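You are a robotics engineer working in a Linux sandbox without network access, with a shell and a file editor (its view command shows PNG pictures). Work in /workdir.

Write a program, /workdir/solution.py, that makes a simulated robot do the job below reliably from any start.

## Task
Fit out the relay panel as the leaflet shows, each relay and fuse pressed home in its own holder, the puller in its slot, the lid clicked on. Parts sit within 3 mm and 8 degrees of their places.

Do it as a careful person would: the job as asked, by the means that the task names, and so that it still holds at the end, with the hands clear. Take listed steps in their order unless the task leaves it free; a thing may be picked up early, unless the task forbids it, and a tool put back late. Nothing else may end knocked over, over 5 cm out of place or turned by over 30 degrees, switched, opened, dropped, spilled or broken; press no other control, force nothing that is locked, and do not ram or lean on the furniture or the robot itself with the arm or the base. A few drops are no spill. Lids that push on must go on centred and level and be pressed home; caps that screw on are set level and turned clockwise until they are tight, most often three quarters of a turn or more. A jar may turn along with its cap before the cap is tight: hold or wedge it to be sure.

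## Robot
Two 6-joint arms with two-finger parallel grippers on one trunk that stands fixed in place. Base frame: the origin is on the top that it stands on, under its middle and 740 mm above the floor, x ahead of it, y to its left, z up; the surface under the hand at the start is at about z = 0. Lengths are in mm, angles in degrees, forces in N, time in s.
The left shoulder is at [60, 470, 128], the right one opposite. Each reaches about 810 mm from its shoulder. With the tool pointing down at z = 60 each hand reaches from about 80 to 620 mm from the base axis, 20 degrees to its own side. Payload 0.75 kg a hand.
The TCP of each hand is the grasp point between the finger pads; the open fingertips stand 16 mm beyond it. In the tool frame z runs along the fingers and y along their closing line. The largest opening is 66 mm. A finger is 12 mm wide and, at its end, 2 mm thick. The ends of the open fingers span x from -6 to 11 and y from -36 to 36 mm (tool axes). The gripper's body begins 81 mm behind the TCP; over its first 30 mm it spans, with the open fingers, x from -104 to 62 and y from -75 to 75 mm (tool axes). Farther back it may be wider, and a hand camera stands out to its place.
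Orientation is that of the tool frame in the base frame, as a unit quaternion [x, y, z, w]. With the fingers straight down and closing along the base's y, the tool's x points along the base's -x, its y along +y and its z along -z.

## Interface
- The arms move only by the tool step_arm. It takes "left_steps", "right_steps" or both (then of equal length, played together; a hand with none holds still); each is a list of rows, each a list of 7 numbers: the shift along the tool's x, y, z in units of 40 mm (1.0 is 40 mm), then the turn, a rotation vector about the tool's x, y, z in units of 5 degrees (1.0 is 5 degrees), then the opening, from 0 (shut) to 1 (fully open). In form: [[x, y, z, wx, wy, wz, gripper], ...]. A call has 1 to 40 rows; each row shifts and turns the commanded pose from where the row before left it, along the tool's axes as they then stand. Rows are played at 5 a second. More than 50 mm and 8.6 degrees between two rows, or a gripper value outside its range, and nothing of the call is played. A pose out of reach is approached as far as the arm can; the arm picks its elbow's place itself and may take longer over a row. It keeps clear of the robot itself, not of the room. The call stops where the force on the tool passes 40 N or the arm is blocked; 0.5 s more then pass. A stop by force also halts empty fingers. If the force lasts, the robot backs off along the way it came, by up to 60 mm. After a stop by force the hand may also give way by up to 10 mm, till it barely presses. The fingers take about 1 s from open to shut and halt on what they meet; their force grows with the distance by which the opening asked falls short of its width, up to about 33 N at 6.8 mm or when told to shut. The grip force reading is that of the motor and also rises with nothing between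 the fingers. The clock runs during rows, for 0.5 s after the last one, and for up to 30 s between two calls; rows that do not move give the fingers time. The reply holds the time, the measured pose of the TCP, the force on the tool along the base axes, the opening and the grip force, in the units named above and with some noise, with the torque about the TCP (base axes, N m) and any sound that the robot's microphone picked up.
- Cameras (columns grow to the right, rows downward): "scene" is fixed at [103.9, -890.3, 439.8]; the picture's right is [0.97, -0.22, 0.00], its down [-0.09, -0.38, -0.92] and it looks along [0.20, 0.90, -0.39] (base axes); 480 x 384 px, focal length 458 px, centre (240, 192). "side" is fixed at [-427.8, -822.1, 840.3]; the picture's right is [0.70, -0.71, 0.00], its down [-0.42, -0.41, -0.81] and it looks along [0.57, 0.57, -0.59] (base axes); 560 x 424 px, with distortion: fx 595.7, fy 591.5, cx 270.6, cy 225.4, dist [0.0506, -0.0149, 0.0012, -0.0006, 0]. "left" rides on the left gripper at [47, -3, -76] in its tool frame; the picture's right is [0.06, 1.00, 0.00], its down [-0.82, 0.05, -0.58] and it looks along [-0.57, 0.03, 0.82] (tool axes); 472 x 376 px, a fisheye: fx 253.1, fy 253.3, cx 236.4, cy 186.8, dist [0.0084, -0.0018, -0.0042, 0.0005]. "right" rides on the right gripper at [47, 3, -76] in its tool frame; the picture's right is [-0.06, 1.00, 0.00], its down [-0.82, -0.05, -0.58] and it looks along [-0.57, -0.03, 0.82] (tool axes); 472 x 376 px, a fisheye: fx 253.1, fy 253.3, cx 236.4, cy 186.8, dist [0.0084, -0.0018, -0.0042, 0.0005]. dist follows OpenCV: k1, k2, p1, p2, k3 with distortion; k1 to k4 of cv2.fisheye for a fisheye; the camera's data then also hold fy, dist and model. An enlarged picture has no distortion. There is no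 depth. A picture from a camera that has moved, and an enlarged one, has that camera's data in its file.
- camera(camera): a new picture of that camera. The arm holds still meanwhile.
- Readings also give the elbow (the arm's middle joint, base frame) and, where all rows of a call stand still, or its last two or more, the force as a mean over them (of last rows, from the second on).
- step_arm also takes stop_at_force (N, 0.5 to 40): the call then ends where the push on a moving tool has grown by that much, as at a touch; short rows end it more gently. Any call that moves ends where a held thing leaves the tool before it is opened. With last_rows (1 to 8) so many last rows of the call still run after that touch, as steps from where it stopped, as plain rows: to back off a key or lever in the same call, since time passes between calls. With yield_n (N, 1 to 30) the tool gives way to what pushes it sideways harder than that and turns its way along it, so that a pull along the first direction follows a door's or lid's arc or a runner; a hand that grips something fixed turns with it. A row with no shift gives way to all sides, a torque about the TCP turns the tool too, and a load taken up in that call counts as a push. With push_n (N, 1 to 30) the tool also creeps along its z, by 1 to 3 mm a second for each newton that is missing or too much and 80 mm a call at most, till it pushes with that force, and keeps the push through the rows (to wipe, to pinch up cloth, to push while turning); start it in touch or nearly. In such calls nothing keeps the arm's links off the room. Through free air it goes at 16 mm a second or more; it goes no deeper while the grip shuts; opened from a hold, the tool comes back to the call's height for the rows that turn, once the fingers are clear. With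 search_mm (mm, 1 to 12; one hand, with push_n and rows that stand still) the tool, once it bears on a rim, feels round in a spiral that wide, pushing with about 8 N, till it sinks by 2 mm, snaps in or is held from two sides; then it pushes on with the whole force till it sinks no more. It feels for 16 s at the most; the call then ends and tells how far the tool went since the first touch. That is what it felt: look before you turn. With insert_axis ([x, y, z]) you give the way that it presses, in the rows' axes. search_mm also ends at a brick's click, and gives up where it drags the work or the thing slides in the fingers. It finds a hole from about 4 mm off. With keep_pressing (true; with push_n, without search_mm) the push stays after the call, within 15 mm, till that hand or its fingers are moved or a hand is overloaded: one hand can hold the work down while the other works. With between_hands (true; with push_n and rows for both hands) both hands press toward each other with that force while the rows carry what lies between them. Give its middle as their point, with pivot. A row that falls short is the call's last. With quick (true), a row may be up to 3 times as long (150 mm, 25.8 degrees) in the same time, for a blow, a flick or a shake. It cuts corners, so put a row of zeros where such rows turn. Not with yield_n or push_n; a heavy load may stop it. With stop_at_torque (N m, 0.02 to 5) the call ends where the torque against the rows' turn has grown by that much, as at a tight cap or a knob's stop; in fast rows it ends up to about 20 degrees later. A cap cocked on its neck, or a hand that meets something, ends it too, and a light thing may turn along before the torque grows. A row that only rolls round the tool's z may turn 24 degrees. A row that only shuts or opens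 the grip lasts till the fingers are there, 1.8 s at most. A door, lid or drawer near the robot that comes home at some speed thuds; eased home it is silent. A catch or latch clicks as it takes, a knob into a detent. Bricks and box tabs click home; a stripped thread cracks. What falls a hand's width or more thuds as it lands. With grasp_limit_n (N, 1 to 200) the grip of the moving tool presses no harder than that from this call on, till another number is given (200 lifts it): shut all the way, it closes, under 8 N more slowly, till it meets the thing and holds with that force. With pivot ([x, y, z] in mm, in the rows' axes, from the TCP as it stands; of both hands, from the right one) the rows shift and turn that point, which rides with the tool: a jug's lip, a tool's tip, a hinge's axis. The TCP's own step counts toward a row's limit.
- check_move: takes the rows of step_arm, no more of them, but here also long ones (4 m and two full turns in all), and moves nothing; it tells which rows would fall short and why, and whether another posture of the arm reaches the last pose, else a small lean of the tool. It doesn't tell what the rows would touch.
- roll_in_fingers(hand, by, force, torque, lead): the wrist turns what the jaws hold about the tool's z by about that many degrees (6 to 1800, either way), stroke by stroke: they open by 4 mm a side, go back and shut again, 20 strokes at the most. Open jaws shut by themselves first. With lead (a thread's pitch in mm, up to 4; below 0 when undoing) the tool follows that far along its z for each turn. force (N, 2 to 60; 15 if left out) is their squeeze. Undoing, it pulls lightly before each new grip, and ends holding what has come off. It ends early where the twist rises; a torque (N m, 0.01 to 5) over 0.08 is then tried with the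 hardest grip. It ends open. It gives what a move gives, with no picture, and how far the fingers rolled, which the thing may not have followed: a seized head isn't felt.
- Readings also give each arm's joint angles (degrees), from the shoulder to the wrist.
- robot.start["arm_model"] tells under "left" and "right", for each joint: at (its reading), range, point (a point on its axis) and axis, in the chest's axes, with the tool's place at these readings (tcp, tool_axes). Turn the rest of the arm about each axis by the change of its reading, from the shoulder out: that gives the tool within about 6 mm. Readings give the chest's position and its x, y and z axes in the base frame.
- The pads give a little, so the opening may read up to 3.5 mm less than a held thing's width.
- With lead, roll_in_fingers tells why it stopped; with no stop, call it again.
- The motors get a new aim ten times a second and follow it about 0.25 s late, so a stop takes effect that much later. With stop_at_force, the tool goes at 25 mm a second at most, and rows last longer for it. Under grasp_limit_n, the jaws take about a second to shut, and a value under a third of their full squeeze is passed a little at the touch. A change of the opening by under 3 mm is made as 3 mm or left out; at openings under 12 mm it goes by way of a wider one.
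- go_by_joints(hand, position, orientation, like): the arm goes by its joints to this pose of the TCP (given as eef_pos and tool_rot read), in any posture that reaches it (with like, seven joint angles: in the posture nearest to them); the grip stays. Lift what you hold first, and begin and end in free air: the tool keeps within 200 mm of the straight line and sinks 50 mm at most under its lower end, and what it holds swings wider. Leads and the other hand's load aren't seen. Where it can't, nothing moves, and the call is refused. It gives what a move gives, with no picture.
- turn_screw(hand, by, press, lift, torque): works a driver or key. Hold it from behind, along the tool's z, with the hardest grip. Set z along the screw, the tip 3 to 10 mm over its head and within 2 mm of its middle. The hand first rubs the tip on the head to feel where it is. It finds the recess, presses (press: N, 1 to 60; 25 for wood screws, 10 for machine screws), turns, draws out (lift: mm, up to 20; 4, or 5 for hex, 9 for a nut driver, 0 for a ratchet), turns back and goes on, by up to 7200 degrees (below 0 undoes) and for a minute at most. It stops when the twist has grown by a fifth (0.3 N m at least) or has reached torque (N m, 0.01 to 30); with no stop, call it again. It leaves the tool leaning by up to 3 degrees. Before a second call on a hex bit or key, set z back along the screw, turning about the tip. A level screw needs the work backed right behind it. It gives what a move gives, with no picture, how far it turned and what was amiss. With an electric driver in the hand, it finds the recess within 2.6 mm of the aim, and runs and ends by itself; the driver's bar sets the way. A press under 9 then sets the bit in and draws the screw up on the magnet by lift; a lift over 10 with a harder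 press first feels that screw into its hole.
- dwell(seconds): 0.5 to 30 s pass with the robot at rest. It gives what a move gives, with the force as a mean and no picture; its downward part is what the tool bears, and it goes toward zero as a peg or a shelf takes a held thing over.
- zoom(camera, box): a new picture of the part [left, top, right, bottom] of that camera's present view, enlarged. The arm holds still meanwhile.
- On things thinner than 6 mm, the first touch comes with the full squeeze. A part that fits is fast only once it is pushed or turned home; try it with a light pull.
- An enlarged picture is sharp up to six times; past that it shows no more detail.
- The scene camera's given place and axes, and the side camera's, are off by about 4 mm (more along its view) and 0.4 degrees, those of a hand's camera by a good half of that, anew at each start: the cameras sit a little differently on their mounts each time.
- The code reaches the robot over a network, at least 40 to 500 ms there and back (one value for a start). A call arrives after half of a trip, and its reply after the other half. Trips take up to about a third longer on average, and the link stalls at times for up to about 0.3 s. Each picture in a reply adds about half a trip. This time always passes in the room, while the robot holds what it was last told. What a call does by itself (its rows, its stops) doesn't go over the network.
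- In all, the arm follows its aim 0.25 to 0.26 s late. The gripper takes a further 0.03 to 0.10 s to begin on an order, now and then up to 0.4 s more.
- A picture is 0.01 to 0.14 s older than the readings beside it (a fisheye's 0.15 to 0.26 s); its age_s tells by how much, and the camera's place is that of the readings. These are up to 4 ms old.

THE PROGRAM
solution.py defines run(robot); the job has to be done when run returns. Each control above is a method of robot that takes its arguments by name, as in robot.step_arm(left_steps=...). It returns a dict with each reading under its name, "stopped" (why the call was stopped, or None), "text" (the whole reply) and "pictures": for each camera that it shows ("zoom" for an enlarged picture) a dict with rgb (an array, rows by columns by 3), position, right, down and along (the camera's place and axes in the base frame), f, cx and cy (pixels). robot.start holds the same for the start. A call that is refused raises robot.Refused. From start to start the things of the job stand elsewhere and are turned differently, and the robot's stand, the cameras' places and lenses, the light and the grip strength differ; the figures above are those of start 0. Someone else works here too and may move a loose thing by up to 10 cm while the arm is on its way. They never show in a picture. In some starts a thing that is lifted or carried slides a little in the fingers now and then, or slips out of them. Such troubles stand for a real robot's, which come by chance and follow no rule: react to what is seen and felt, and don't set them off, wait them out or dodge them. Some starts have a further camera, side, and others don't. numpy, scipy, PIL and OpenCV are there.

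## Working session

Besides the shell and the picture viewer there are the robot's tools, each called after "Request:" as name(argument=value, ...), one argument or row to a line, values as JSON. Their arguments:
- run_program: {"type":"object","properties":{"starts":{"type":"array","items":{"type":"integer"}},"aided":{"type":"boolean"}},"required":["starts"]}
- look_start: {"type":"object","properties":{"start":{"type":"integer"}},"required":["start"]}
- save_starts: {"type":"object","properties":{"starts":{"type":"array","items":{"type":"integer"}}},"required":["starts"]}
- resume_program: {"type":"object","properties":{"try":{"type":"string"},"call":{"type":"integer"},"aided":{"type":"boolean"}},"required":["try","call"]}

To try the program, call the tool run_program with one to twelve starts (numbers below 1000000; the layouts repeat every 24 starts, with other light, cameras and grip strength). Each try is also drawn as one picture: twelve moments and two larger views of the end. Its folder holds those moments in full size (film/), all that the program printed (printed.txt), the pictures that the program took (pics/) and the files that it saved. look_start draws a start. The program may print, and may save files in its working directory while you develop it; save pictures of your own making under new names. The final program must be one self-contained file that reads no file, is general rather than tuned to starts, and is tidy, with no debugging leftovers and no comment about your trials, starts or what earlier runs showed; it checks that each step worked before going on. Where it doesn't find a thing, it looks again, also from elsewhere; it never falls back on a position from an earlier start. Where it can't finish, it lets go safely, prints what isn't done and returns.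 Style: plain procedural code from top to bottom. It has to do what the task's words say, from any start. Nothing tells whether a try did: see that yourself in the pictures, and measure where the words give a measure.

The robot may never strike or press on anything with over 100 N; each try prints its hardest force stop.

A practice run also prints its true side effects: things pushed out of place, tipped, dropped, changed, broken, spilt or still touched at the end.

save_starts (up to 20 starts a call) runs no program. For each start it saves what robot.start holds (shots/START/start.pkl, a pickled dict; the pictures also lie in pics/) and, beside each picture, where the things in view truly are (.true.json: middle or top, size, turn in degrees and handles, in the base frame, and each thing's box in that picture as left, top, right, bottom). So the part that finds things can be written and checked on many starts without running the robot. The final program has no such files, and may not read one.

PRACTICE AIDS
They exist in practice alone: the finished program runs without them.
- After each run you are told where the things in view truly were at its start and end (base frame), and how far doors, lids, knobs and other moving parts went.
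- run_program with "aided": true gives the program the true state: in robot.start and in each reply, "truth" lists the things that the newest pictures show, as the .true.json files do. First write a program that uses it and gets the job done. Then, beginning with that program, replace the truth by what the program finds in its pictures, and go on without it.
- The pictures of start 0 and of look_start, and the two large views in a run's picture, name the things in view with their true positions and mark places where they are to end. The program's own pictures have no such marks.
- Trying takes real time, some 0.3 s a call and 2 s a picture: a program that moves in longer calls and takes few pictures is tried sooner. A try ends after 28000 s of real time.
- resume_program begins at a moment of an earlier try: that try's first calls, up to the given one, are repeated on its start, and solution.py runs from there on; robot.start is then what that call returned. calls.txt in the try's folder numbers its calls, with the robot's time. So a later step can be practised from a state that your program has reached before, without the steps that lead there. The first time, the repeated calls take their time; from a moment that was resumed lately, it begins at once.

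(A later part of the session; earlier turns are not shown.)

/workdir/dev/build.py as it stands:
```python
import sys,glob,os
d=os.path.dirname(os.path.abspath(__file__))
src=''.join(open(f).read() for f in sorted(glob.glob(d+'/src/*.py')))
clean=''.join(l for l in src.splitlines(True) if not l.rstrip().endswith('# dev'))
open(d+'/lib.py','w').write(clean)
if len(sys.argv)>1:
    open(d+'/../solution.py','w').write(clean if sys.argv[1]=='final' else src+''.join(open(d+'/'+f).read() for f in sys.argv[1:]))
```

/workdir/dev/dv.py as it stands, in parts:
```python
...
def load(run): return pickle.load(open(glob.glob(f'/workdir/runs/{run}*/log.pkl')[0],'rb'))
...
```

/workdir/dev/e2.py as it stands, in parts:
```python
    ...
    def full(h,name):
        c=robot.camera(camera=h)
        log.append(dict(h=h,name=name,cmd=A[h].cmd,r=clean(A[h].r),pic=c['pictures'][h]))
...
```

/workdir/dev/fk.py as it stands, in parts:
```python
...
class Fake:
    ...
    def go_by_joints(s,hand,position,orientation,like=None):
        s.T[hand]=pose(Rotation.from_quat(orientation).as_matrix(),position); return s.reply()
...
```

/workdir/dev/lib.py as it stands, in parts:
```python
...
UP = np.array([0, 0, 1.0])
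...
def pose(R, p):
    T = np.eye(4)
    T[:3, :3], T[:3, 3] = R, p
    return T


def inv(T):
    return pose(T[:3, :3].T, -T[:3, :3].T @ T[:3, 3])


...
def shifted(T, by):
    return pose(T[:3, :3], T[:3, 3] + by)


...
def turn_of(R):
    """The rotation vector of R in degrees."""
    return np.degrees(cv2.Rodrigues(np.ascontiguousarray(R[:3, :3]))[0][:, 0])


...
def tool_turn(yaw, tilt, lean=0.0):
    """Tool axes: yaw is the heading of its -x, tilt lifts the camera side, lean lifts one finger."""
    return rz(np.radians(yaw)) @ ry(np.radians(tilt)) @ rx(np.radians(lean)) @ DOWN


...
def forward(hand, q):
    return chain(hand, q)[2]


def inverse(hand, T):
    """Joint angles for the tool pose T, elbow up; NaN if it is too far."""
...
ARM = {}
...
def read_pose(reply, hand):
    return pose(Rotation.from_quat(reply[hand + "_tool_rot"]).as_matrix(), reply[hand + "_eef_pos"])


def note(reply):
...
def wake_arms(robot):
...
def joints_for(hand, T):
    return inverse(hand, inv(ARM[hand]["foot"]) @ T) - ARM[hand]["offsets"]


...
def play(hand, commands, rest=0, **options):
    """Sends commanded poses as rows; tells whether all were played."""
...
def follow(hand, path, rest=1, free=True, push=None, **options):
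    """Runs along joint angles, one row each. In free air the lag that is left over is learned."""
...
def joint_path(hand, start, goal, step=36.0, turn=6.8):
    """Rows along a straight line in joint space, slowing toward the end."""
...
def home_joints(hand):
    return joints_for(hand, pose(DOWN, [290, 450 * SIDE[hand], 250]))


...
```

```bash
cd /workdir/runs; ls 028_start6 028_start6/film; for s in 6; do cut -c1-200 028_start$s/trace.txt | tail -42; done
```

```text
028_start6:
calls.txt
film
film.png
keep.pkl
log.pkl
pics
printed.txt
solution.py
trace.txt

028_start6/film:
00_0s.png
01_33s.png
02_59s.png
03_86s.png
04_117s.png
05_159s.png
06_197s.png
07_248s.png
08_314s.png
09_368s.png
10_455s.png
11_547s.png
160/290 see mini red 1.40 0.28 [416.6 128.2   3. ]
160/290 move left 3.02 0.24 0 [414.  192.    2.5]
162/298 there 1.05 [ 0.7 -0.1  0.2]
169/306 take left True [-0.6  0.1  0.1] 29.10
170/307 width 17.90 19.10
184/326 see mini red 1.21 0.30 [413.4 191.6   2.1]
184/326 direct left 1.20 52
186/332 there 1.11 [0.2 0.1 0.1]
203/348 take left True [ 0.3 -0.3  1.1] 29.10
204/350 width 18.10 19.10
210/366 inspect True 1.07 [-0.5 -1.  -1.6 -2.9  0.  -0. ] [ 0.5 -0.5  0.2]
225/381 hover 14 [ 1.5 -0.3  8. ] [ 0.3 -0.5  0. ]
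233/388 work [0.6, 0.1, -0.8, 3.5] [-0.1, 0.3, 0.8, 5.0] [0.2, 0.1, 1.9, 9.8] [0.0, 0.2, 3.6, 12.0] [-0.1, 0.2, 4.0, 11.6]
236/389 inspect True 0.81 [ 0.4  1.3 -0.8 23.7 -0.   0. ] [ 0.1 -0.6  0.3]
236/389 stands [-0.   1.5  1.9 24.   0.5  0.1]
239/392 inspect True 0.89 [ -0.2  -0.5   1.4 -21.3   0.1  -0. ] [ 0.3 -0.7 -0. ]
254/408 hover 14 [ 0.3 -0.2  8.6] [-0.   0.8  0.2]
263/416 work [0.7, -0.6, -0.6, 2.7] [0.1, -0.6, 0.2, 3.5] [-0.0, -0.4, 1.0, 6.9] [-0.4, 0.2, 2.7, 9.5] [-0.4, 0.8, 3.1, 12.8] [-0.6, 1.5, 4.5, 19.8]
266/417 inspect True 0.84 [-0.3 -0.5 -0.2 -3.  -0.  -0. ] [ 0.6 -0.6  0.1]
266/417 stands [-0.7  1.   2.2 -3.7  0.2  0.2]
282/442 SOUND heard: snap
282/442 press left 0 [ 2.  -0.2] [ 0.8  0.4 -0.2] [ 2.1 -4.  16.4] ['snap']
283/444 RESULT True
283/444 ===== 18 fuse puller
287/449 upright puller 0.48 [ 1.5 -0.8 -0.2 -0.  -0.   1.4]
287/449 direct left 0.94 0
289/452 there 0.66 [0.4 0.2 0.3]
299/462 take left True [-0.2  0.6 -0.2] 22
300/463 width 11.20 12
306/474 inspect True 0.75 [ 0.  -0.1  0.5 -0.   0.7  0.3] [-0.4 -0.6 -0.1]
309/478 hover 2 [-0.1  0.4 17.2] [ 0.1 -0.2 -0.1]
327/495 work [0.1, 0.2, 15.5, 1.7]
330/496 inspect True 0.56 [ -0.2  -4.8   3.8 -16.1   0.   -0.1] [-0.3 -0.6 -0.3]
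330/496 stands [ -0.   -4.5   3.2 -16.3  -0.2  -0.1]
332/501 RESULT True
332/501 ===== None lid
337/512 upright lid 0.95 [ 1.9 -1.2  0.4  0.   0.   0.2]
337/512 direct left 0.14 0
339/518 there 0.02 [ 0. -0.  0.]
343/524 upright lid 0.04 [-6.   7.3  0.  -0.   0.  -1.1]
345/527 upright lid 0.09 [  4.  -14.4   0.    0.   -0.   -0.9]
345/527 RESULT False
```

View /workdir/runs/028_start6/film.png

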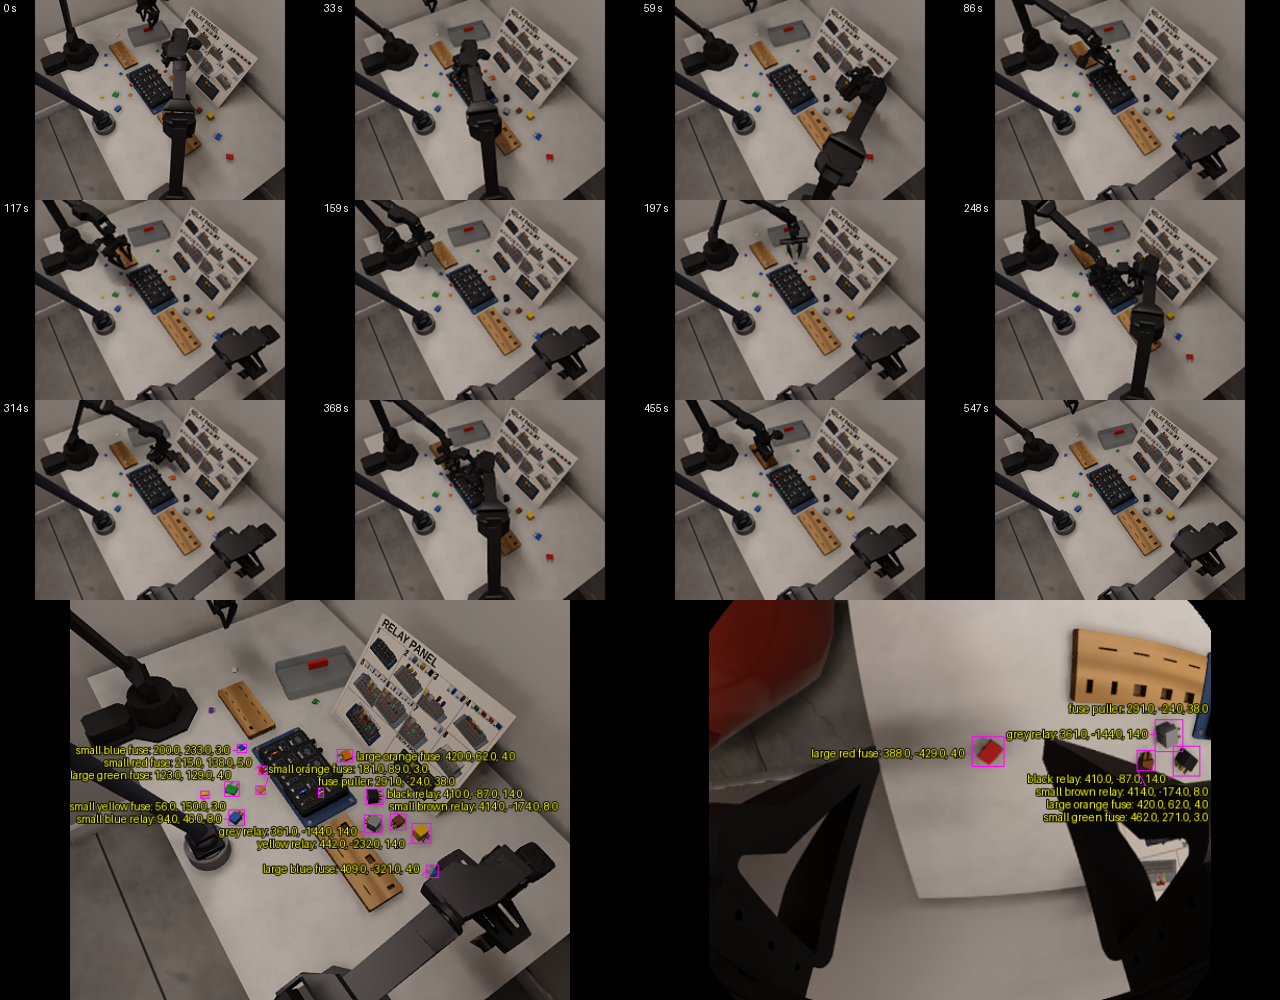

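```bash
cd /workdir/runs; for s in 0 1 2 3 4 5 9; do echo "-- $s"; awk '/===== 18/{f=1} f' 028_start$s/trace.txt | grep -e hover -e work -e SOUND -e press -e STOP -e RESULT| cut -c1-220; done
```

```text
-- 0
253/397 hover 12 [-0.3  0.2 17.9] [-0.1  0.9 -0.1]
256/399 work [-1.5, -0.7, -3.4, -0.6] [1.5, 0.8, -1.4, 0.2]
271/412 hover 10 [ 0.1 -0.4 16.2] [-0.  -0.2 -0.1]
277/416 work [-0.3, -0.5, 0.9, 5.2] [-0.3, -0.7, 0.9, 7.0]
316/449 hover 14 [-0.1  0.3 16.1] [ 0.1  0.6 -0.1]
320/452 work [-0.1, -0.4, -0.5, 0.1] [0.8, 0.3, 1.5, 1.6]
336/466 hover 11 [-0.2 -0.1 13.2] [-0.1  0.1  0.1]
343/472 work [-0.2, -0.1, 2.2, 1.2] [-0.2, 0.1, 2.5, 3.9] [-0.3, -0.1, 4.3, 4.5] [-0.0, 0.3, 9.5, 4.0] [0.1, -0.0, 17.3, 6.7]
348/477 RESULT True
382/531 hover 5 [0.1 0.2 7.4] [-0.  -0.1  0.2]
397/543 SOUND heard: snap
397/543 work [0.3, 0.4, 4.6, 7.5] [0.3, 0.4, 4.5, 5.7] [0.2, 0.4, 4.6, 8.4] [0.2, 0.4, 4.6, 11.8] [0.1, 0.3, 4.6, 16.3] [-0.0, 0.3, 4.6, 19.4] [-0.3, 0.3, 5.7, 22.5]
402/548 RESULT True
-- 1
304/540 hover 4 [ 0.2 -0.1 18.2] [-0.4 -0.4  0. ]
321/558 work [-0.2, 0.1, 15.7, 0.8]
326/564 RESULT True
385/656 hover 10 [-0.1 -0.4  7.7] [-0.3  0.2 -0. ]
395/668 work [-0.6, 0.6, 6.3, 6.9]
399/672 SOUND heard: snap
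400/674 RESULT True
-- 2
254/493 hover 13 [ 0.5  0.6 17.6] [-0.5  0.4 -0.1]
257/496 work [0.2, 0.6, -2.7, -1.0] [0.7, -0.2, -0.3, 1.3]
310/556 hover 13 [-0.3 -0.  14.7] [ 0.5 -0.2  0.1]
318/564 work [-0.3, 0.0, 4.1, 3.8] [0.5, 0.3, 10.2, 2.2] [0.3, 1.0, 17.3, 7.2]
323/571 RESULT True
354/628 hover 3 [-0.1  0.2  8.1] [-0.3 -0.  -0.1]
367/642 SOUND heard: snap
367/642 work [0.1, -0.3, -0.2, -1.6] [0.6, -0.1, -0.1, -1.8] [1.8, 0.5, 3.0, 3.3] [1.8, 0.6, 3.1, 1.9] [1.7, 0.6, 3.2, 5.7] [0.8, 0.5, 4.4, 9.0] [0.2, 0.4, 4.9, 13.5] [0.2, 0.2, 5.0, 18.1] [-0.5, 0.1, 5.8, 19.7]
372/649 RESULT True
-- 3
358/557 hover 12 [-0.1 -0.2 14.5] [ 0.1 -0.4 -0.1]
365/564 work [0.1, 0.6, 2.3, 3.4] [-0.2, 0.2, 7.2, 1.9] [-0.5, -0.1, 14.1, 3.9] [-0.5, -0.1, 17.4, 14.5]
370/571 RESULT True
442/671 hover 9 [ 0.2 -0.   8.2] [0.3 0.  0.2]
456/685 SOUND heard: snap
456/685 work [-0.4, -0.3, 5.6, 8.7] [-0.6, -0.6, 5.6, 9.5] [-0.6, -0.6, 5.7, 15.0] [-0.9, -1.2, 6.2, 15.5]
461/692 RESULT True
-- 4
305/592 hover 4 [ 0.4 -0.2 16.2] [-0.   0.4 -0.1]
309/597 work [0.3, 0.0, -1.6, -2.2] [1.2, 0.2, 0.5, 0.8]
348/646 hover 16 [-0.9  1.2 18.1] [ 0.2 -0.3 -0. ]
357/657 work [0.3, -0.2, 0.9, 0.8] [0.1, -0.2, 3.7, 2.5] [0.1, -0.1, 9.1, 3.6] [0.3, -0.4, 16.1, 4.7]
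362/665 RESULT True
405/742 hover 12 [0.7 0.2 8.4] [-0.2  0.1  0.1]
410/748 work [0.5, -0.3, -2.7, -1.9] [-0.5, 0.8, -1.3, -0.5] [0.6, -0.6, 1.8, 2.4]
420/762 hover 5 [-0.2  0.   8.8] [0.1 0.1 0. ]
435/781 SOUND heard: snap
435/781 work [-0.7, -0.4, 3.7, 2.0] [-0.3, -0.1, 3.8, 4.7] [-0.3, -0.1, 3.8, 10.3] [-0.3, -0.0, 3.9, 14.9] [-0.4, -0.1, 3.8, 17.1] [-0.8, -0.2, 4.8, 19.2]
440/789 RESULT True
-- 5
278/421 hover 14 [-1.3 -1.4 18.3] [0.2 0.9 0.1]
285/426 work [-0.9, -0.9, -0.8, 0.7] [0.8, 0.9, 0.4, 3.0]
342/472 hover 14 [-0.2  0.3 18.3] [-0.2  0.6  0.1]
354/482 work [-0.2, -0.3, 1.1, 2.1] [0.4, -0.3, 2.5, 1.5] [0.6, 0.5, 4.9, 3.1] [0.4, 0.5, 8.9, 3.9] [0.5, 0.3, 13.5, 7.2] [0.6, 0.5, 18.1, 11.5]
359/486 RESULT True
395/537 hover 5 [-0.1 -0.1  6.2] [-0.1 -0.   0. ]
408/548 SOUND heard: snap
408/548 work [-0.0, -0.4, 3.0, 0.3] [0.3, -0.0, 4.1, 1.1] [0.4, -0.0, 4.6, 11.2] [0.1, 0.1, 4.8, 11.0] [0.2, 0.1, 4.9, 14.5] [0.3, 0.2, 5.0, 16.8] [0.3, 0.2, 5.1, 20.0] [-0.4, -0.3, 6.0, 20.6]
413/552 RESULT True
-- 9
324/458 hover 14 [ 0.   0.1 17.4] [-0.1  0.5  0.1]
336/468 work [-0.0, -0.4, 2.8, -0.2] [-0.1, -0.2, 4.2, 0.5] [-0.1, -0.2, 7.5, 2.2] [-0.6, -0.8, 15.0, 2.0] [-0.4, -0.9, 16.9, 12.5]
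341/473 RESULT True
398/545 hover 9 [ 0.2 -0.2  7.2] [-0.2 -0.6 -0.2]
408/553 SOUND heard: snap
408/553 work [0.7, -0.2, -1.0, -0.3] [-0.3, 0.1, 1.3, 1.4] [-0.8, 0.3, 4.7, 7.7] [-0.7, 0.2, 4.7, 10.6] [-0.8, 0.0, 4.8, 13.1] [-0.9, 0.0, 4.8, 15.3] [-0.9, -0.0, 5.0, 19.0] [-0.5, 0.5, 5.8, 21.9]
413/558 RESULT True
```

```bash
cd /workdir/dev; cat > e22.py <<'EOF'
LIMIT = 900
def main(robot):
    wake_arms(robot)
    rng = np.random.default_rng(1); out = []
    for hand, T in (("right", pose(tool_turn(90, 38), [260, -40, 130])), ("left", pose(tool_turn(-60, 0), [300, -60, 130]))):
        if hand == "left": follow("right", joint_path("right", ARM["right"]["q"], home_joints("right")))
        else: follow("left", joint_path("left", ARM["left"]["q"], home_joints("left")))
        q0 = joints_for(hand, T)
        follow(hand, joint_path(hand, ARM[hand]["q"], q0), 2)
        c0 = inverse(hand, ARM[hand]["command"])
        def go(tag, cs, rest=0):
            play(hand, [forward(hand, c0 + np.radians(c)) for c in cs], rest)
            out.append((hand, tag, robot.clock, np.array(cs[-1]) * np.ones(6), np.degrees(ARM[hand]["q"] - c0)))
        sg = np.array([1, 1, -1, 1, 1, 1.0])
        go("init", [-2.5 * sg, -2.5 * sg, -1.5 * sg, -1.0 * sg], 1)
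        for k in range(26): go("up", [sg * (-1 + 0.1 * (k + 1))])
        for k in range(3): robot.dwell(seconds=2); go("wait", [sg * 1.6])
        for k in range(26): go("down", [sg * (1.6 - 0.1 * (k + 1))])
        for d in (1, -1):
            for k in range(10):
                c = rng.uniform(-0.3, 0.3, 6)
                go("rep%d" % d, [c - d * sg * 2.6, c - d * sg * 2.6, c - d * sg * 0.5, c], 1)
        for k in range(10):
            c = rng.uniform(-0.3, 0.3, 6)
            go("dither", [c + sg * a for a in (1.6, 1.6, -1.3, -1.3, 1.0, 1.0, -0.8, -0.8, 0.6, 0.6, -0.45, -0.45, 0.3, 0.3, -0.2, -0.2, 0)], 1)
    pickle.dump(out, open("out.pkl", "wb"))
EOF
python3 build.py devlog.py e22.py; python3 -c "
from lib import *
for h,T in (('right', pose(tool_turn(90, 38), [260, -40, 130])), ('left', pose(tool_turn(-60, 0), [300, -60, 130]))): print(np.degrees(inverse(h,T)).round())"
```

```text
[nan nan nan nan nan nan]
[nan nan nan nan nan nan]
```

```bash
cd /workdir/dev; sed -i 's/tool_turn(90, 38), \[260, -40, 130\]/tool_turn(90, -38), [260, -40, 130]/; s/tool_turn(-60, 0), \[300, -60, 130\]/tool_turn(-60, 0), [290, 10, 130]/' e22.py; python3 build.py devlog.py e22.py; python3 -c "
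from lib import *
for h,T in (('right', pose(tool_turn(90, -38), [260, -40, 130])), ('left', pose(tool_turn(-60, 0), [290, 10, 130]))): print(np.degrees(inverse(h,T)).round())"
```

```text
[ 57.   7. 109.  35.  36. -56.]
[63. 33. 60. -0. 87.  3.]
```

Request:
run_program(
  starts=[0,3],
  aided=true,
)

```text
start 0: the program ran to its end; ended at 271 s after 182 calls; force stops 0; side effects: none; picture: runs/029_start0/film.png
truly, at the start (base frame, mm): fuse puller middle [253.0, 169.0, 22.0], turned -90.0 degrees; black relay middle [113.0, -308.0, 14.0], turned 94.0 degrees; yellow relay middle [329.0, -166.0, 20.0], turned -77.0 degrees; grey relay middle [150.0, 24.0, 14.0], turned 129.0 degrees; small brown relay middle [443.0, -183.0, 8.0], turned -4.0 degrees; small blue relay middle [378.0, -448.0, 8.0], turned -29.0 degrees; large blue fuse middle [412.0, -346.0, 4.0], turned -99.0 degrees; large orange fuse middle [163.0, -374.0, 4.0], turned -78.0 degrees; large red fuse middle [375.0, -227.0, 4.0], turned 143.0 degrees; large green fuse middle [399.0, -100.0, 4.0], turned -52.0 degrees; small orange fuse middle [279.0, 383.0, 3.0], turned -108.0 degrees; small red fuse middle [122.0, 339.0, 3.0], turned -132.0 degrees; small blue fuse middle [420.0, 13.0, 3.0], turned 62.0 degrees; small yellow fuse middle [107.0, 131.0, 3.0], turned 59.0 degrees; small red fuse middle [172.0, -122.0, 3.0], turned -139.0 degrees; small green fuse middle [454.0, -97.0, 3.0], turned 70.0 degrees
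truly, at the end (base frame, mm): fuse puller middle [253.0, 169.0, 22.0], turned -90.0 degrees; black relay middle [113.0, -308.0, 14.0], turned 94.0 degrees; yellow relay middle [329.0, -166.0, 20.0], turned -77.0 degrees; grey relay middle [150.0, 24.0, 14.0], turned 129.0 degrees; small brown relay middle [443.0, -183.0, 8.0], turned -4.0 degrees; small blue relay middle [378.0, -448.0, 8.0], turned -29.0 degrees; large blue fuse middle [412.0, -346.0, 4.0], turned -99.0 degrees; large orange fuse middle [163.0, -374.0, 4.0], turned -78.0 degrees; large red fuse middle [375.0, -227.0, 4.0], turned 143.0 degrees; large green fuse middle [399.0, -100.0, 4.0], turned -52.0 degrees; small orange fuse middle [279.0, 383.0, 3.0], turned -108.0 degrees; small red fuse middle [122.0, 339.0, 3.0], turned -132.0 degrees; small blue fuse middle [420.0, 13.0, 3.0], turned 62.0 degrees; small yellow fuse middle [107.0, 131.0, 3.0], turned 59.0 degrees; small red fuse middle [172.0, -122.0, 3.0], turned -139.0 degrees; small green fuse middle [454.0, -97.0, 3.0], turned 70.0 degrees
calls 182 clock 271 real 238 cpu 1

start 3: the program ran to its end; ended at 309 s after 182 calls; force stops 0; side effects: none; picture: runs/029_start3/film.png
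truly, at the start (base frame, mm): fuse puller middle [288.0, 249.0, 22.0], turned -83.0 degrees; black relay middle [438.0, -85.0, 14.0], turned 7.0 degrees; yellow relay middle [404.0, -244.0, 14.0], turned -152.0 degrees; grey relay middle [122.0, -255.0, 14.0], turned -12.0 degrees; small brown relay middle [463.0, -212.0, 8.0], turned -73.0 degrees; small blue relay middle [139.0, -330.0, 8.0], turned -116.0 degrees; large blue fuse middle [368.0, -118.0, 4.0], turned 131.0 degrees; large orange fuse middle [175.0, 20.0, 4.0], turned 81.0 degrees; large red fuse middle [149.0, -134.0, 4.0], turned 146.0 degrees; large green fuse middle [335.0, -321.0, 4.0], turned -11.0 degrees; small orange fuse middle [34.0, 236.0, 3.0], turned 103.0 degrees; small red fuse middle [443.0, 112.0, 3.0], turned -32.0 degrees; small blue fuse middle [107.0, 163.0, 3.0], turned -80.0 degrees; small yellow fuse middle [100.0, 239.0, 3.0], turned 119.0 degrees; small red fuse middle [161.0, 130.0, 3.0], turned 94.0 degrees; small green fuse middle [446.0, 51.0, 3.0], turned -82.0 degrees
truly, at the end (base frame, mm): fuse puller middle [288.0, 249.0, 22.0], turned -83.0 degrees; black relay middle [438.0, -85.0, 14.0], turned 7.0 degrees; yellow relay middle [404.0, -244.0, 14.0], turned -152.0 degrees; grey relay middle [122.0, -255.0, 14.0], turned -12.0 degrees; small brown relay middle [463.0, -212.0, 8.0], turned -73.0 degrees; small blue relay middle [139.0, -330.0, 8.0], turned -116.0 degrees; large blue fuse middle [368.0, -118.0, 4.0], turned 131.0 degrees; large orange fuse middle [175.0, 20.0, 4.0], turned 81.0 degrees; large red fuse middle [149.0, -134.0, 4.0], turned 146.0 degrees; large green fuse middle [335.0, -321.0, 4.0], turned -11.0 degrees; small orange fuse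 middle [34.0, 236.0, 3.0], turned 103.0 degrees; small red fuse middle [443.0, 112.0, 3.0], turned -32.0 degrees; small blue fuse middle [107.0, 163.0, 3.0], turned -80.0 degrees; small yellow fuse middle [100.0, 239.0, 3.0], turned 119.0 degrees; small red fuse middle [161.0, 130.0, 3.0], turned 94.0 degrees; small green fuse middle [446.0, 51.0, 3.0], turned -82.0 degrees
calls 182 clock 309 real 258 cpu 1
```

```bash
cd /workdir/dev; cat > a3.py <<'EOF'
import pickle, numpy as np, cv2
np.set_printoptions(precision=2,suppress=True,linewidth=200)
W=np.full((4*230,6*240,3),255,np.uint8); r=0
for s in (0,3):
    O=pickle.load(open(f'/workdir/runs/029_start{s}/out.pkl','rb'))
    for h in ('right','left'):
        A=[o for o in O if o[0]==h and o[1] in('init','up','wait','down')]
        c=np.array([o[3] for o in A]); q=np.array([o[4] for o in A])
        for j in range(6):
            m=(q[:,j].max()+q[:,j].min())/2; cm=(c[:,j].max()+c[:,j].min())/2
            P=np.c_[j*240+120+(c[:,j]-cm)*85, r*230+115-(q[:,j]-m)*85].astype(np.int32)
            cv2.rectangle(W,(j*240,r*230),(j*240+240,r*230+230),(200,200,200))
            cv2.polylines(W,[P],False,(255,0,0)); [cv2.circle(W,tuple(p.tolist()),2,(0,0,255),-1) for p in P]
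        r+=1
        for t in ('rep1','rep-1','dither'):
            e=np.array([o[4]-o[3] for o in O if o[0]==h and o[1]==t]); print(s,h,t,e.mean(0),e.std(0))
cv2.imwrite('/tmp/a.png',W)
EOF
python3 a3.py
```

```text
0 right rep1 [-0.11 -0.5   0.71 -0.41 -0.18 -0.34] [0.14 0.16 0.12 0.29 0.24 0.3 ]
0 right rep-1 [ 0.24  0.66 -0.27 -0.17  0.1   0.2 ] [0.19 0.15 0.21 0.21 0.2  0.33]
0 right dither [ 0.05  0.09  0.21 -0.15 -0.06 -0.26] [0.12 0.18 0.18 0.31 0.24 0.36]
0 left rep1 [-0.08 -0.39  0.39 -0.39 -0.07 -0.02] [0.1  0.21 0.42 0.11 0.24 0.09]
0 left rep-1 [ 0.2   1.38 -0.81 -0.19  0.38  0.52] [0.07 0.23 0.44 0.09 0.33 0.12]
0 left dither [ 0.01  0.41 -0.2  -0.38  0.19  0.19] [0.09 0.36 0.43 0.07 0.22 0.07]
3 right rep1 [-0.1  -0.01  0.84 -1.63 -0.26  0.59] [0.1  0.13 0.15 0.18 0.17 0.11]
3 right rep-1 [ 0.28  1.18 -0.08 -1.2   0.04  0.57] [0.11 0.2  0.26 0.27 0.24 0.28]
3 right dither [ 0.05  0.39  0.49 -1.46 -0.19  0.44] [0.11 0.15 0.24 0.18 0.13 0.15]
3 left rep1 [-0.05  0.27  0.34 -0.9   0.11 -0.17] [0.11 0.29 0.48 0.13 0.26 0.08]
3 left rep-1 [ 0.27  1.74 -0.42 -0.57  0.32  0.32] [0.13 0.21 0.47 0.07 0.32 0.22]
3 left dither [ 0.07  0.75  0.03 -0.85  0.13 -0.  ] [0.07 0.33 0.23 0.14 0.22 0.1 ]
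```

View /tmp/a.png

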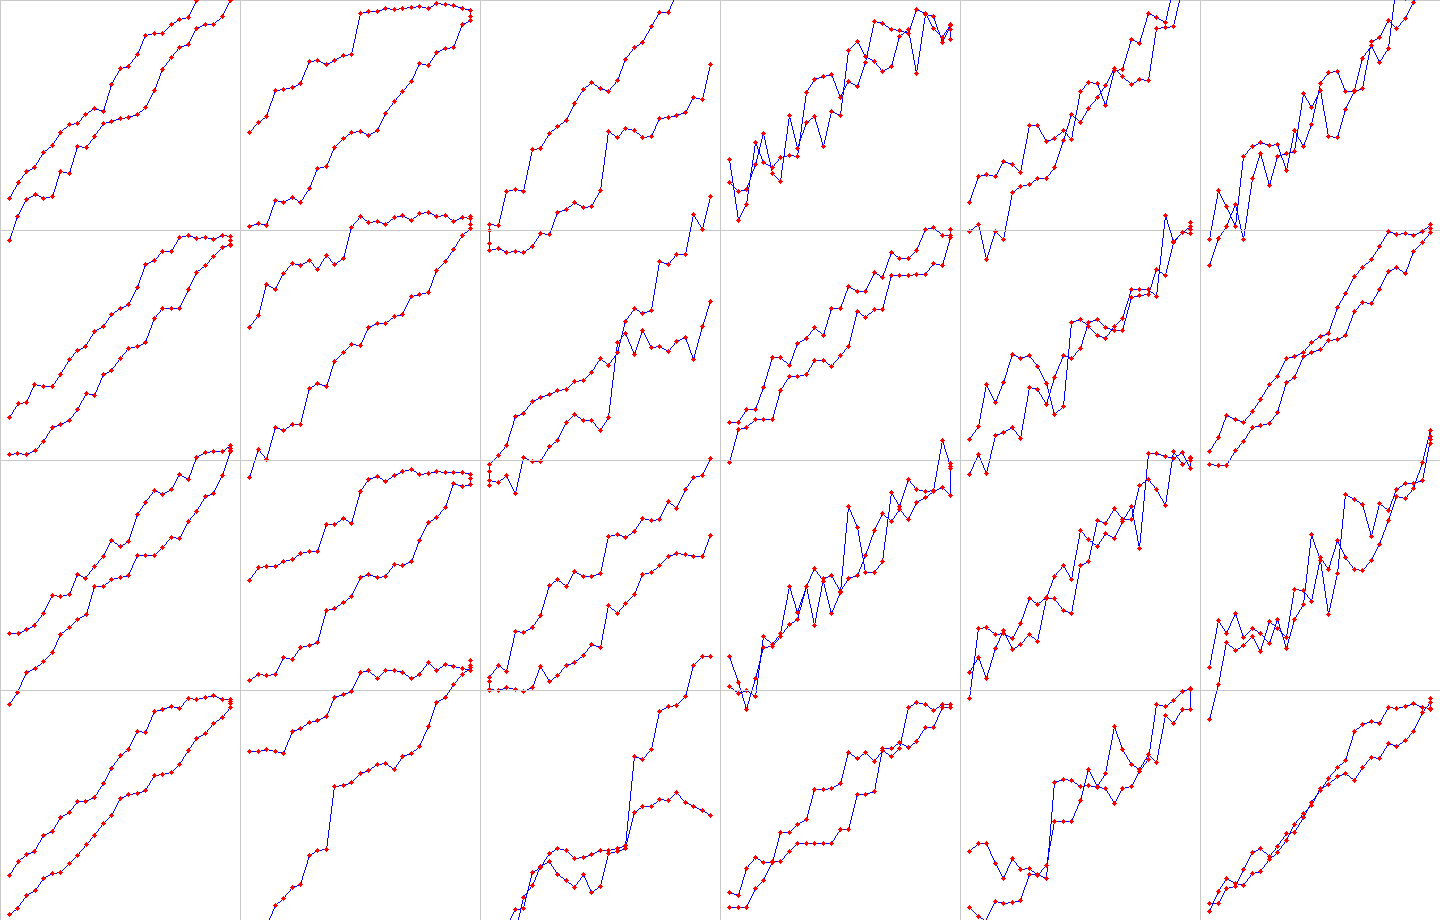

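```bash
cd /workdir/dev; cat > a3.py <<'EOF'
import pickle, numpy as np, cv2
from lib import *
np.set_printoptions(precision=2,suppress=True,linewidth=200)
W=np.full((4*230,6*240,3),255,np.uint8); r=0
for s in (0,3):
    O=pickle.load(open(f'/workdir/runs/029_start{s}/out.pkl','rb'))
    L={e['r']['clock']:e['r'] for e in pickle.load(open(f'/workdir/runs/029_start{s}/log.pkl','rb'))['log']}
    for h in ('right','left'):
        R=[]
        for o in O:
            if o[0]!=h: continue
            rr=L[o[2]]; qi=np.degrees(inverse(h,read_pose(rr,h))); c0=qi-o[4]; qj=np.delete(rr[h+'_joint angles'],2)
            R.append((o[1],o[3],qj,qi,np.array(rr[h+'_eef_pos'])-forward(h,np.radians(c0+o[3]))[:3,3],c0))
        d=np.array([x[2]-x[3] for x in R]); print('jr-ik',d.mean(0),d.std(0))
        off=d.mean(0)
        A=[o for o in R if o[0] in('init','up','wait','down')]
        c=np.array([o[1] for o in A]); q=np.array([o[2] for o in A])
        for j in range(6):
            m=(q[:,j].max()+q[:,j].min())/2; cm=(c[:,j].max()+c[:,j].min())/2
            P=np.c_[j*240+120+(c[:,j]-cm)*85, r*230+115-(q[:,j]-m)*85].astype(np.int32)
            cv2.rectangle(W,(j*240,r*230),(j*240+240,r*230+230),(200,200,200))
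            cv2.polylines(W,[P],False,(255,0,0)); [cv2.circle(W,tuple(p.tolist()),2,(0,0,255),-1) for p in P]
        r+=1
        for t in ('rep1','rep-1','dither'):
            e=np.array([o[2]-off-o[5]-o[1] for o in R if o[0]==t]); p=np.array([o[4] for o in R if o[0]==t]); print(s,h,t,e.mean(0),e.std(0),p.std(0))
print(rr['text'])
cv2.imwrite('/tmp/a.png',W)
EOF
python3 a3.py
```

```text
jr-ik [ 0.    0.09 -0.12 -0.12  0.05  0.06] [0.04 0.04 0.05 0.12 0.08 0.13]
0 right rep1 [-0.1  -0.5   0.68 -0.45 -0.15 -0.31] [0.14 0.17 0.11 0.32 0.22 0.29] [0.78 0.69 0.88]
0 right rep-1 [ 0.23  0.66 -0.26 -0.18  0.08  0.18] [0.21 0.14 0.21 0.22 0.18 0.36] [1.23 0.94 0.71]
0 right dither [ 0.06  0.1   0.2  -0.22 -0.07 -0.18] [0.12 0.18 0.19 0.26 0.19 0.31] [0.89 0.77 0.96]
jr-ik [ 0.    0.12 -0.15  0.    0.08 -0.06] [0.03 0.05 0.09 0.05 0.09 0.05]
0 left rep1 [-0.08 -0.37  0.35 -0.39 -0.04 -0.01] [0.11 0.2  0.41 0.13 0.25 0.11] [0.77 0.88 0.9 ]
0 left rep-1 [ 0.19  1.36 -0.79 -0.18  0.33  0.53] [0.07 0.23 0.45 0.09 0.35 0.14] [0.73 0.68 0.91]
0 left dither [ 0.01  0.4  -0.19 -0.36  0.18  0.2 ] [0.1  0.36 0.43 0.08 0.24 0.06] [0.92 1.02 2.25]
jr-ik [ 0.01  0.09 -0.11 -0.1   0.02  0.04] [0.04 0.04 0.06 0.1  0.08 0.12]
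3 right rep1 [-0.09 -0.01  0.86 -1.64 -0.3   0.65] [0.11 0.13 0.15 0.24 0.19 0.14] [0.74 0.68 0.45]
3 right rep-1 [ 0.27  1.18 -0.08 -1.17  0.06  0.55] [0.12 0.2  0.23 0.21 0.19 0.24] [0.66 0.93 1.05]
3 right dither [ 0.06  0.4   0.48 -1.41 -0.17  0.37] [0.1  0.15 0.23 0.17 0.14 0.15] [1.2  1.14 1.38]
jr-ik [-0.01  0.12 -0.15  0.    0.07 -0.03] [0.04 0.05 0.09 0.05 0.08 0.05]
3 left rep1 [-0.05  0.29  0.34 -0.89  0.12 -0.18] [0.1  0.31 0.51 0.1  0.28 0.1 ] [0.78 1.4  0.86]
3 left rep-1 [ 0.26  1.77 -0.45 -0.56  0.32  0.29] [0.14 0.22 0.49 0.1  0.31 0.21] [0.91 1.03 0.94]
3 left dither [ 0.08  0.77 -0.01 -0.86  0.16 -0.01] [0.07 0.33 0.24 0.11 0.19 0.12] [0.77 0.88 2.1 ]
clock: 309.2
left_eef_pos: [294.7, 11.1, 127.5]
left_tool_rot: [0.503, 0.864, 0.011, 0.002]
left_contact_force: [0.5, -0.4, 0.5]
left_wrist_torque: [0.07, 0.04, 0.02]
left_grip_width: 66.1
left_gripper_force: 0.0
left_joint angles: [63.4, 34.1, 0.0, 58.9, -1.2, 87.5, 2.9]
left_elbow: [158.1, 276.2, 342.9]
right_eef_pos: [285.2, -446.6, 251.8]
right_tool_rot: [-0.005, 1.0, 0.008, 0.001]
right_contact_force: [-1.0, -0.2, -0.4]
right_wrist_torque: [0.01, 0.01, -0.01]
right_grip_width: 66.1
right_gripper_force: 0.1
right_joint angles: [5.2, -25.0, 0.0, 110.0, 0.9, 94.9, 4.6]
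right_elbow: [-13.1, -477.2, 424.9]
left joints allow a turn about the tool's z of: [170.0, -170.0]
chest position: [-0.1, 0.0, 128.2]
chest axes: [[1.0, 0.0, 0.0], [0.0, 1.0, 0.0], [0.0, 0.0, 1.0]]
```

```bash
cd /workdir/dev; cat > a4.py <<'EOF'
import pickle, numpy as np, cv2
from lib import *
np.set_printoptions(precision=2,suppress=True,linewidth=200)
for s in (0,):
    O=pickle.load(open(f'/workdir/runs/029_start{s}/out.pkl','rb'))
    L={e['r']['clock']:e['r'] for e in pickle.load(open(f'/workdir/runs/029_start{s}/log.pkl','rb'))['log']}
    for h in ('left',):
        for o in O:
            if o[0]!=h or o[1] not in ('rep1','rep-1'): continue
            rr=L[o[2]]; T=read_pose(rr,h); qi=np.degrees(inverse(h,T)); c0=qi-o[4]; C=forward(h,np.radians(c0+o[3]))
            print(o[1],'c',o[3],'e',o[4]-o[3],'tcp',T[:3,3]-C[:3,3],turn_of(T@inv(C)),rr[h+'_contact_force'])
EOF
python3 a4.py
```

```text
rep1 c [ 0.15 -0.03 -0.17  0.24 -0.29 -0.12] e [-0.25 -0.63  1.03 -0.35 -0.36  0.03] tcp [2.03 3.9  0.3 ] [ 0.19 -0.29  0.26] [-3.2, 8.1, -1.5]
rep1 c [ 0.3  -0.14  0.21  0.06  0.18  0.08] e [ 0.04 -0.67  0.74 -0.26 -0.29  0.02] tcp [-0.29  1.84  2.15] [-0.09 -0.33 -0.04] [-2.2, 5.8, -1.0]
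rep1 c [-0.08  0.16 -0.28 -0.03 -0.08 -0.01] e [-0.12 -0.48  0.32 -0.32 -0.05 -0.11] tcp [1.52 1.89 2.75] [-0.05 -0.39 -0.01] [-3.8, 8.2, -1.7]
rep1 c [-0.22 -0.17  0.04 -0.07  0.17  0.06] e [ 0.08 -0.35  0.26 -0.51 -0.09  0.13] tcp [0.66 1.09 1.83] [ 0.06 -0.54  0.03] [-0.5, 2.7, -0.3]
rep1 c [ 0.22  0.14  0.06 -0.13  0.17 -0.15] e [-0.02 -0.08 -0.43 -0.61  0.39  0.01] tcp [2.17 0.79 3.01] [ 0.15 -0.6   0.02] [-3.4, 7.3, -1.6]
rep1 c [-0.25  0.28  0.02  0.16  0.02  0.07] e [-0.11 -0.36  0.56 -0.29  0.   -0.1 ] tcp [0.86 2.78 0.28] [ 0.32 -0.17 -0.01] [-3.8, 7.6, -1.9]
rep1 c [-0.28 -0.19  0.1   0.04 -0.2   0.27] e [-0.12 -0.68  0.93 -0.31 -0.45 -0.08] tcp [1.08 2.7  1.28] [-0.04 -0.36  0.02] [-3.4, 7.3, -2.0]
rep1 c [-0.21  0.01 -0.21  0.13 -0.13 -0.22] e [ 0.   -0.15  0.1  -0.42  0.07  0.09] tcp [1.04 1.17 0.86] [ 0.19 -0.37  0.07] [-3.4, 8.2, -2.4]
rep1 c [-0.27 -0.2  -0.18  0.02 -0.03  0.27] e [-0.21 -0.19  0.04 -0.31  0.23 -0.18] tcp [2.28 2.2  1.49] [ 0.21 -0.25  0.02] [-3.2, 6.9, -2.4]
rep1 c [ 0.27  0.18  0.1   0.21  0.26 -0.29] e [-0.1  -0.32  0.38 -0.49 -0.11 -0.03] tcp [1.88 2.07 0.9 ] [ 0.17 -0.47  0.04] [-3.8, 7.6, -1.2]
rep-1 c [-0.23 -0.08 -0.24  0.06 -0.14 -0.14] e [ 0.28  1.02 -0.27 -0.22  0.01  0.62] tcp [-1.12 -1.7  -7.82] [0.76 0.13 0.33] [3.1, -8.5, 0.8]
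rep-1 c [-0.13 -0.24  0.14  0.09  0.06 -0.28] e [ 0.23  1.19 -0.8  -0.05  0.62  0.44] tcp [-1.35 -1.61 -6.58] [0.93 0.38 0.21] [3.3, -6.1, 0.5]
rep-1 c [-0.04  0.11 -0.21 -0.07 -0.29 -0.25] e [ 0.21  1.33 -0.45 -0.19 -0.14  0.5 ] tcp [-0.16 -2.51 -9.67] [0.73 0.14 0.28] [4.5, -8.7, 1.4]
rep-1 c [-0.17 -0.05 -0.02  0.23 -0.11 -0.29] e [ 0.27  1.17 -0.19 -0.26  0.08  0.71] tcp [-1.2  -1.05 -9.64] [1.06 0.23 0.43] [2.7, -7.8, 0.4]
rep-1 c [ 0.2  -0.26 -0.24  0.28  0.15 -0.1 ] e [ 0.17  1.46 -0.84 -0.09  0.34  0.45] tcp [-0.22 -2.35 -8.81] [0.89 0.33 0.28] [3.5, -8.1, 0.5]
rep-1 c [-0.22 -0.07 -0.1   0.22 -0.05 -0.25] e [ 0.14  1.87 -1.62 -0.16  0.78  0.48] tcp [ 0.74 -3.31 -8.48] [0.99 0.3  0.34] [3.5, -8.2, 0.7]
rep-1 c [ 0.26  0.07 -0.23 -0.23 -0.02 -0.24] e [ 0.2   1.54 -1.15 -0.37  0.65  0.46] tcp [ 0.42 -2.04 -7.93] [1.09 0.11 0.27] [3.7, -9.0, 1.2]
rep-1 c [ 0.08  0.07 -0.28  0.18  0.17  0.25] e [ 0.09  1.28 -0.64 -0.18  0.12  0.49] tcp [ 0.69 -1.85 -8.3 ] [0.76 0.16 0.4 ] [3.6, -9.0, 0.5]
rep-1 c [ 0.1   0.12 -0.2  -0.29 -0.26  0.28] e [ 0.09  1.31 -0.73 -0.13  0.5   0.35] tcp [ 0.08 -1.06 -8.12] [1.02 0.35 0.27] [3.1, -7.6, -0.1]
rep-1 c [ 0.09  0.27 -0.09  0.15 -0.26 -0.2 ] e [ 0.28  1.6  -1.37 -0.27  0.81  0.73] tcp [-0.49 -2.73 -7.32] [1.04 0.19 0.45] [4.2, -10.2, 1.3]
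```

```bash
cd /workdir/dev; cat > e23.py <<'EOF'
LIMIT = 900
def main(robot):
    wake_arms(robot)
    rng = np.random.default_rng(1); out = []
    hand, T = "right", pose(tool_turn(90, -38), [260, -40, 130])
    follow("left", joint_path("left", ARM["left"]["q"], home_joints("left")))
    q0 = joints_for(hand, T)
    follow(hand, joint_path(hand, ARM[hand]["q"], q0), 2)
    c0 = inverse(hand, ARM[hand]["command"]); C0 = ARM[hand]["command"]
    def rec(tag): out.append((tag, robot.clock, ARM[hand]["command"], read_pose(robot.last, hand), ARM[hand]["force"]))
    def go(tag, cs, rest=0, **o):
        play(hand, [forward(hand, c0 + np.radians(c)) for c in cs], rest, **o); rec(tag)
    sg = np.array([1, 1, -1, 1, 1, 1.0])
    for k in range(10): play(hand, [], 1); rec("zero")
    for k in range(10): play(hand, [shifted(ARM[hand]["command"], -0.02 * UP)]); rec("tiny")
    for k in range(10): play(hand, [shifted(ARM[hand]["command"], -0.3 * UP)]); rec("small")
    for k in range(10): go("same", [-sg * 2.6, -sg * 2.6, -sg * 0.5, 0 * sg], 1)
    for k in range(8): go("same_rest", [-sg * 2.6, -sg * 2.6, -sg * 0.5, 0 * sg], 6)
    for k in range(8): go("same_slow", [-sg * 2.6, -sg * 2.6, -sg * 0.5, 0 * sg], 1, stop_at_force=39)
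    for k in range(8): go("same_many", [-sg * 2.6, -sg * 2.6] + [-sg * a for a in np.linspace(1.5, 0, 12)], 1)
    for k in range(8):
        for c in (-sg * 2.6, 0 * sg):
            C = forward(hand, c0 + np.radians(c))
            note(robot.go_by_joints(hand=hand, position=C[:3, 3].tolist(), orientation=Rotation.from_matrix(C[:3, :3]).as_quat().tolist()))
        ARM[hand]["command"] = C; rec("joints")
    pickle.dump(out, open("out.pkl", "wb"))
EOF
python3 build.py devlog.py e23.py
cat > a4.py <<'EOF'
import pickle, sys, numpy as np
from lib import *
np.set_printoptions(precision=2,suppress=True,linewidth=200)
O=pickle.load(open(f'/workdir/runs/{sys.argv[1]}/out.pkl','rb'))
for tag in dict.fromkeys(o[0] for o in O):
    E=np.array([np.r_[o[3][:3,3]-o[2][:3,3],turn_of(o[3]@inv(o[2])),o[4]] for o in O if o[0]==tag])
    print(tag,E.mean(0),E.std(0))
    if tag in sys.argv[2:]: print(E)
EOF
```

```text
(no output)
```

Request:
run_program(
  starts=[0],
  aided=true,
)

```text
start 0: the program ran to its end; ended at 138 s after 82 calls; force stops 0; side effects: none; picture: runs/030_start0/film.png
truly, at the start (base frame, mm): fuse puller middle [253.0, 169.0, 22.0], turned -90.0 degrees; black relay middle [113.0, -308.0, 14.0], turned 94.0 degrees; yellow relay middle [329.0, -166.0, 20.0], turned -77.0 degrees; grey relay middle [150.0, 24.0, 14.0], turned 129.0 degrees; small brown relay middle [443.0, -183.0, 8.0], turned -4.0 degrees; small blue relay middle [378.0, -448.0, 8.0], turned -29.0 degrees; large blue fuse middle [412.0, -346.0, 4.0], turned -99.0 degrees; large orange fuse middle [163.0, -374.0, 4.0], turned -78.0 degrees; large red fuse middle [375.0, -227.0, 4.0], turned 143.0 degrees; large green fuse middle [399.0, -100.0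, 4.0], turned -52.0 degrees; small orange fuse middle [279.0, 383.0, 3.0], turned -108.0 degrees; small red fuse middle [122.0, 339.0, 3.0], turned -132.0 degrees; small blue fuse middle [420.0, 13.0, 3.0], turned 62.0 degrees; small yellow fuse middle [107.0, 131.0, 3.0], turned 59.0 degrees; small red fuse middle [172.0, -122.0, 3.0], turned -139.0 degrees; small green fuse middle [454.0, -97.0, 3.0], turned 70.0 degrees
truly, at the end (base frame, mm): fuse puller middle [253.0, 169.0, 22.0], turned -90.0 degrees; black relay middle [113.0, -308.0, 14.0], turned 94.0 degrees; yellow relay middle [329.0, -166.0, 20.0], turned -77.0 degrees; grey relay middle [150.0, 24.0, 14.0], turned 129.0 degrees; small brown relay middle [443.0, -183.0, 8.0], turned -4.0 degrees; small blue relay middle [378.0, -448.0, 8.0], turned -29.0 degrees; large blue fuse middle [412.0, -346.0, 4.0], turned -99.0 degrees; large orange fuse middle [163.0, -374.0, 4.0], turned -78.0 degrees; large red fuse middle [375.0, -227.0, 4.0], turned 143.0 degrees; large green fuse middle [399.0, -100.0, 4.0], turned -52.0 degrees; small orange fuse middle [279.0, 383.0, 3.0], turned -108.0 degrees; small red fuse middle [122.0, 339.0, 3.0], turned -132.0 degrees; small blue fuse middle [420.0, 13.0, 3.0], turned 62.0 degrees; small yellow fuse middle [107.0, 131.0, 3.0], turned 59.0 degrees; small red fuse middle [172.0, -122.0, 3.0], turned -139.0 degrees; small green fuse middle [454.0, -97.0, 3.0], turned 70.0 degrees
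calls 82 clock 138 real 88 cpu 0
```

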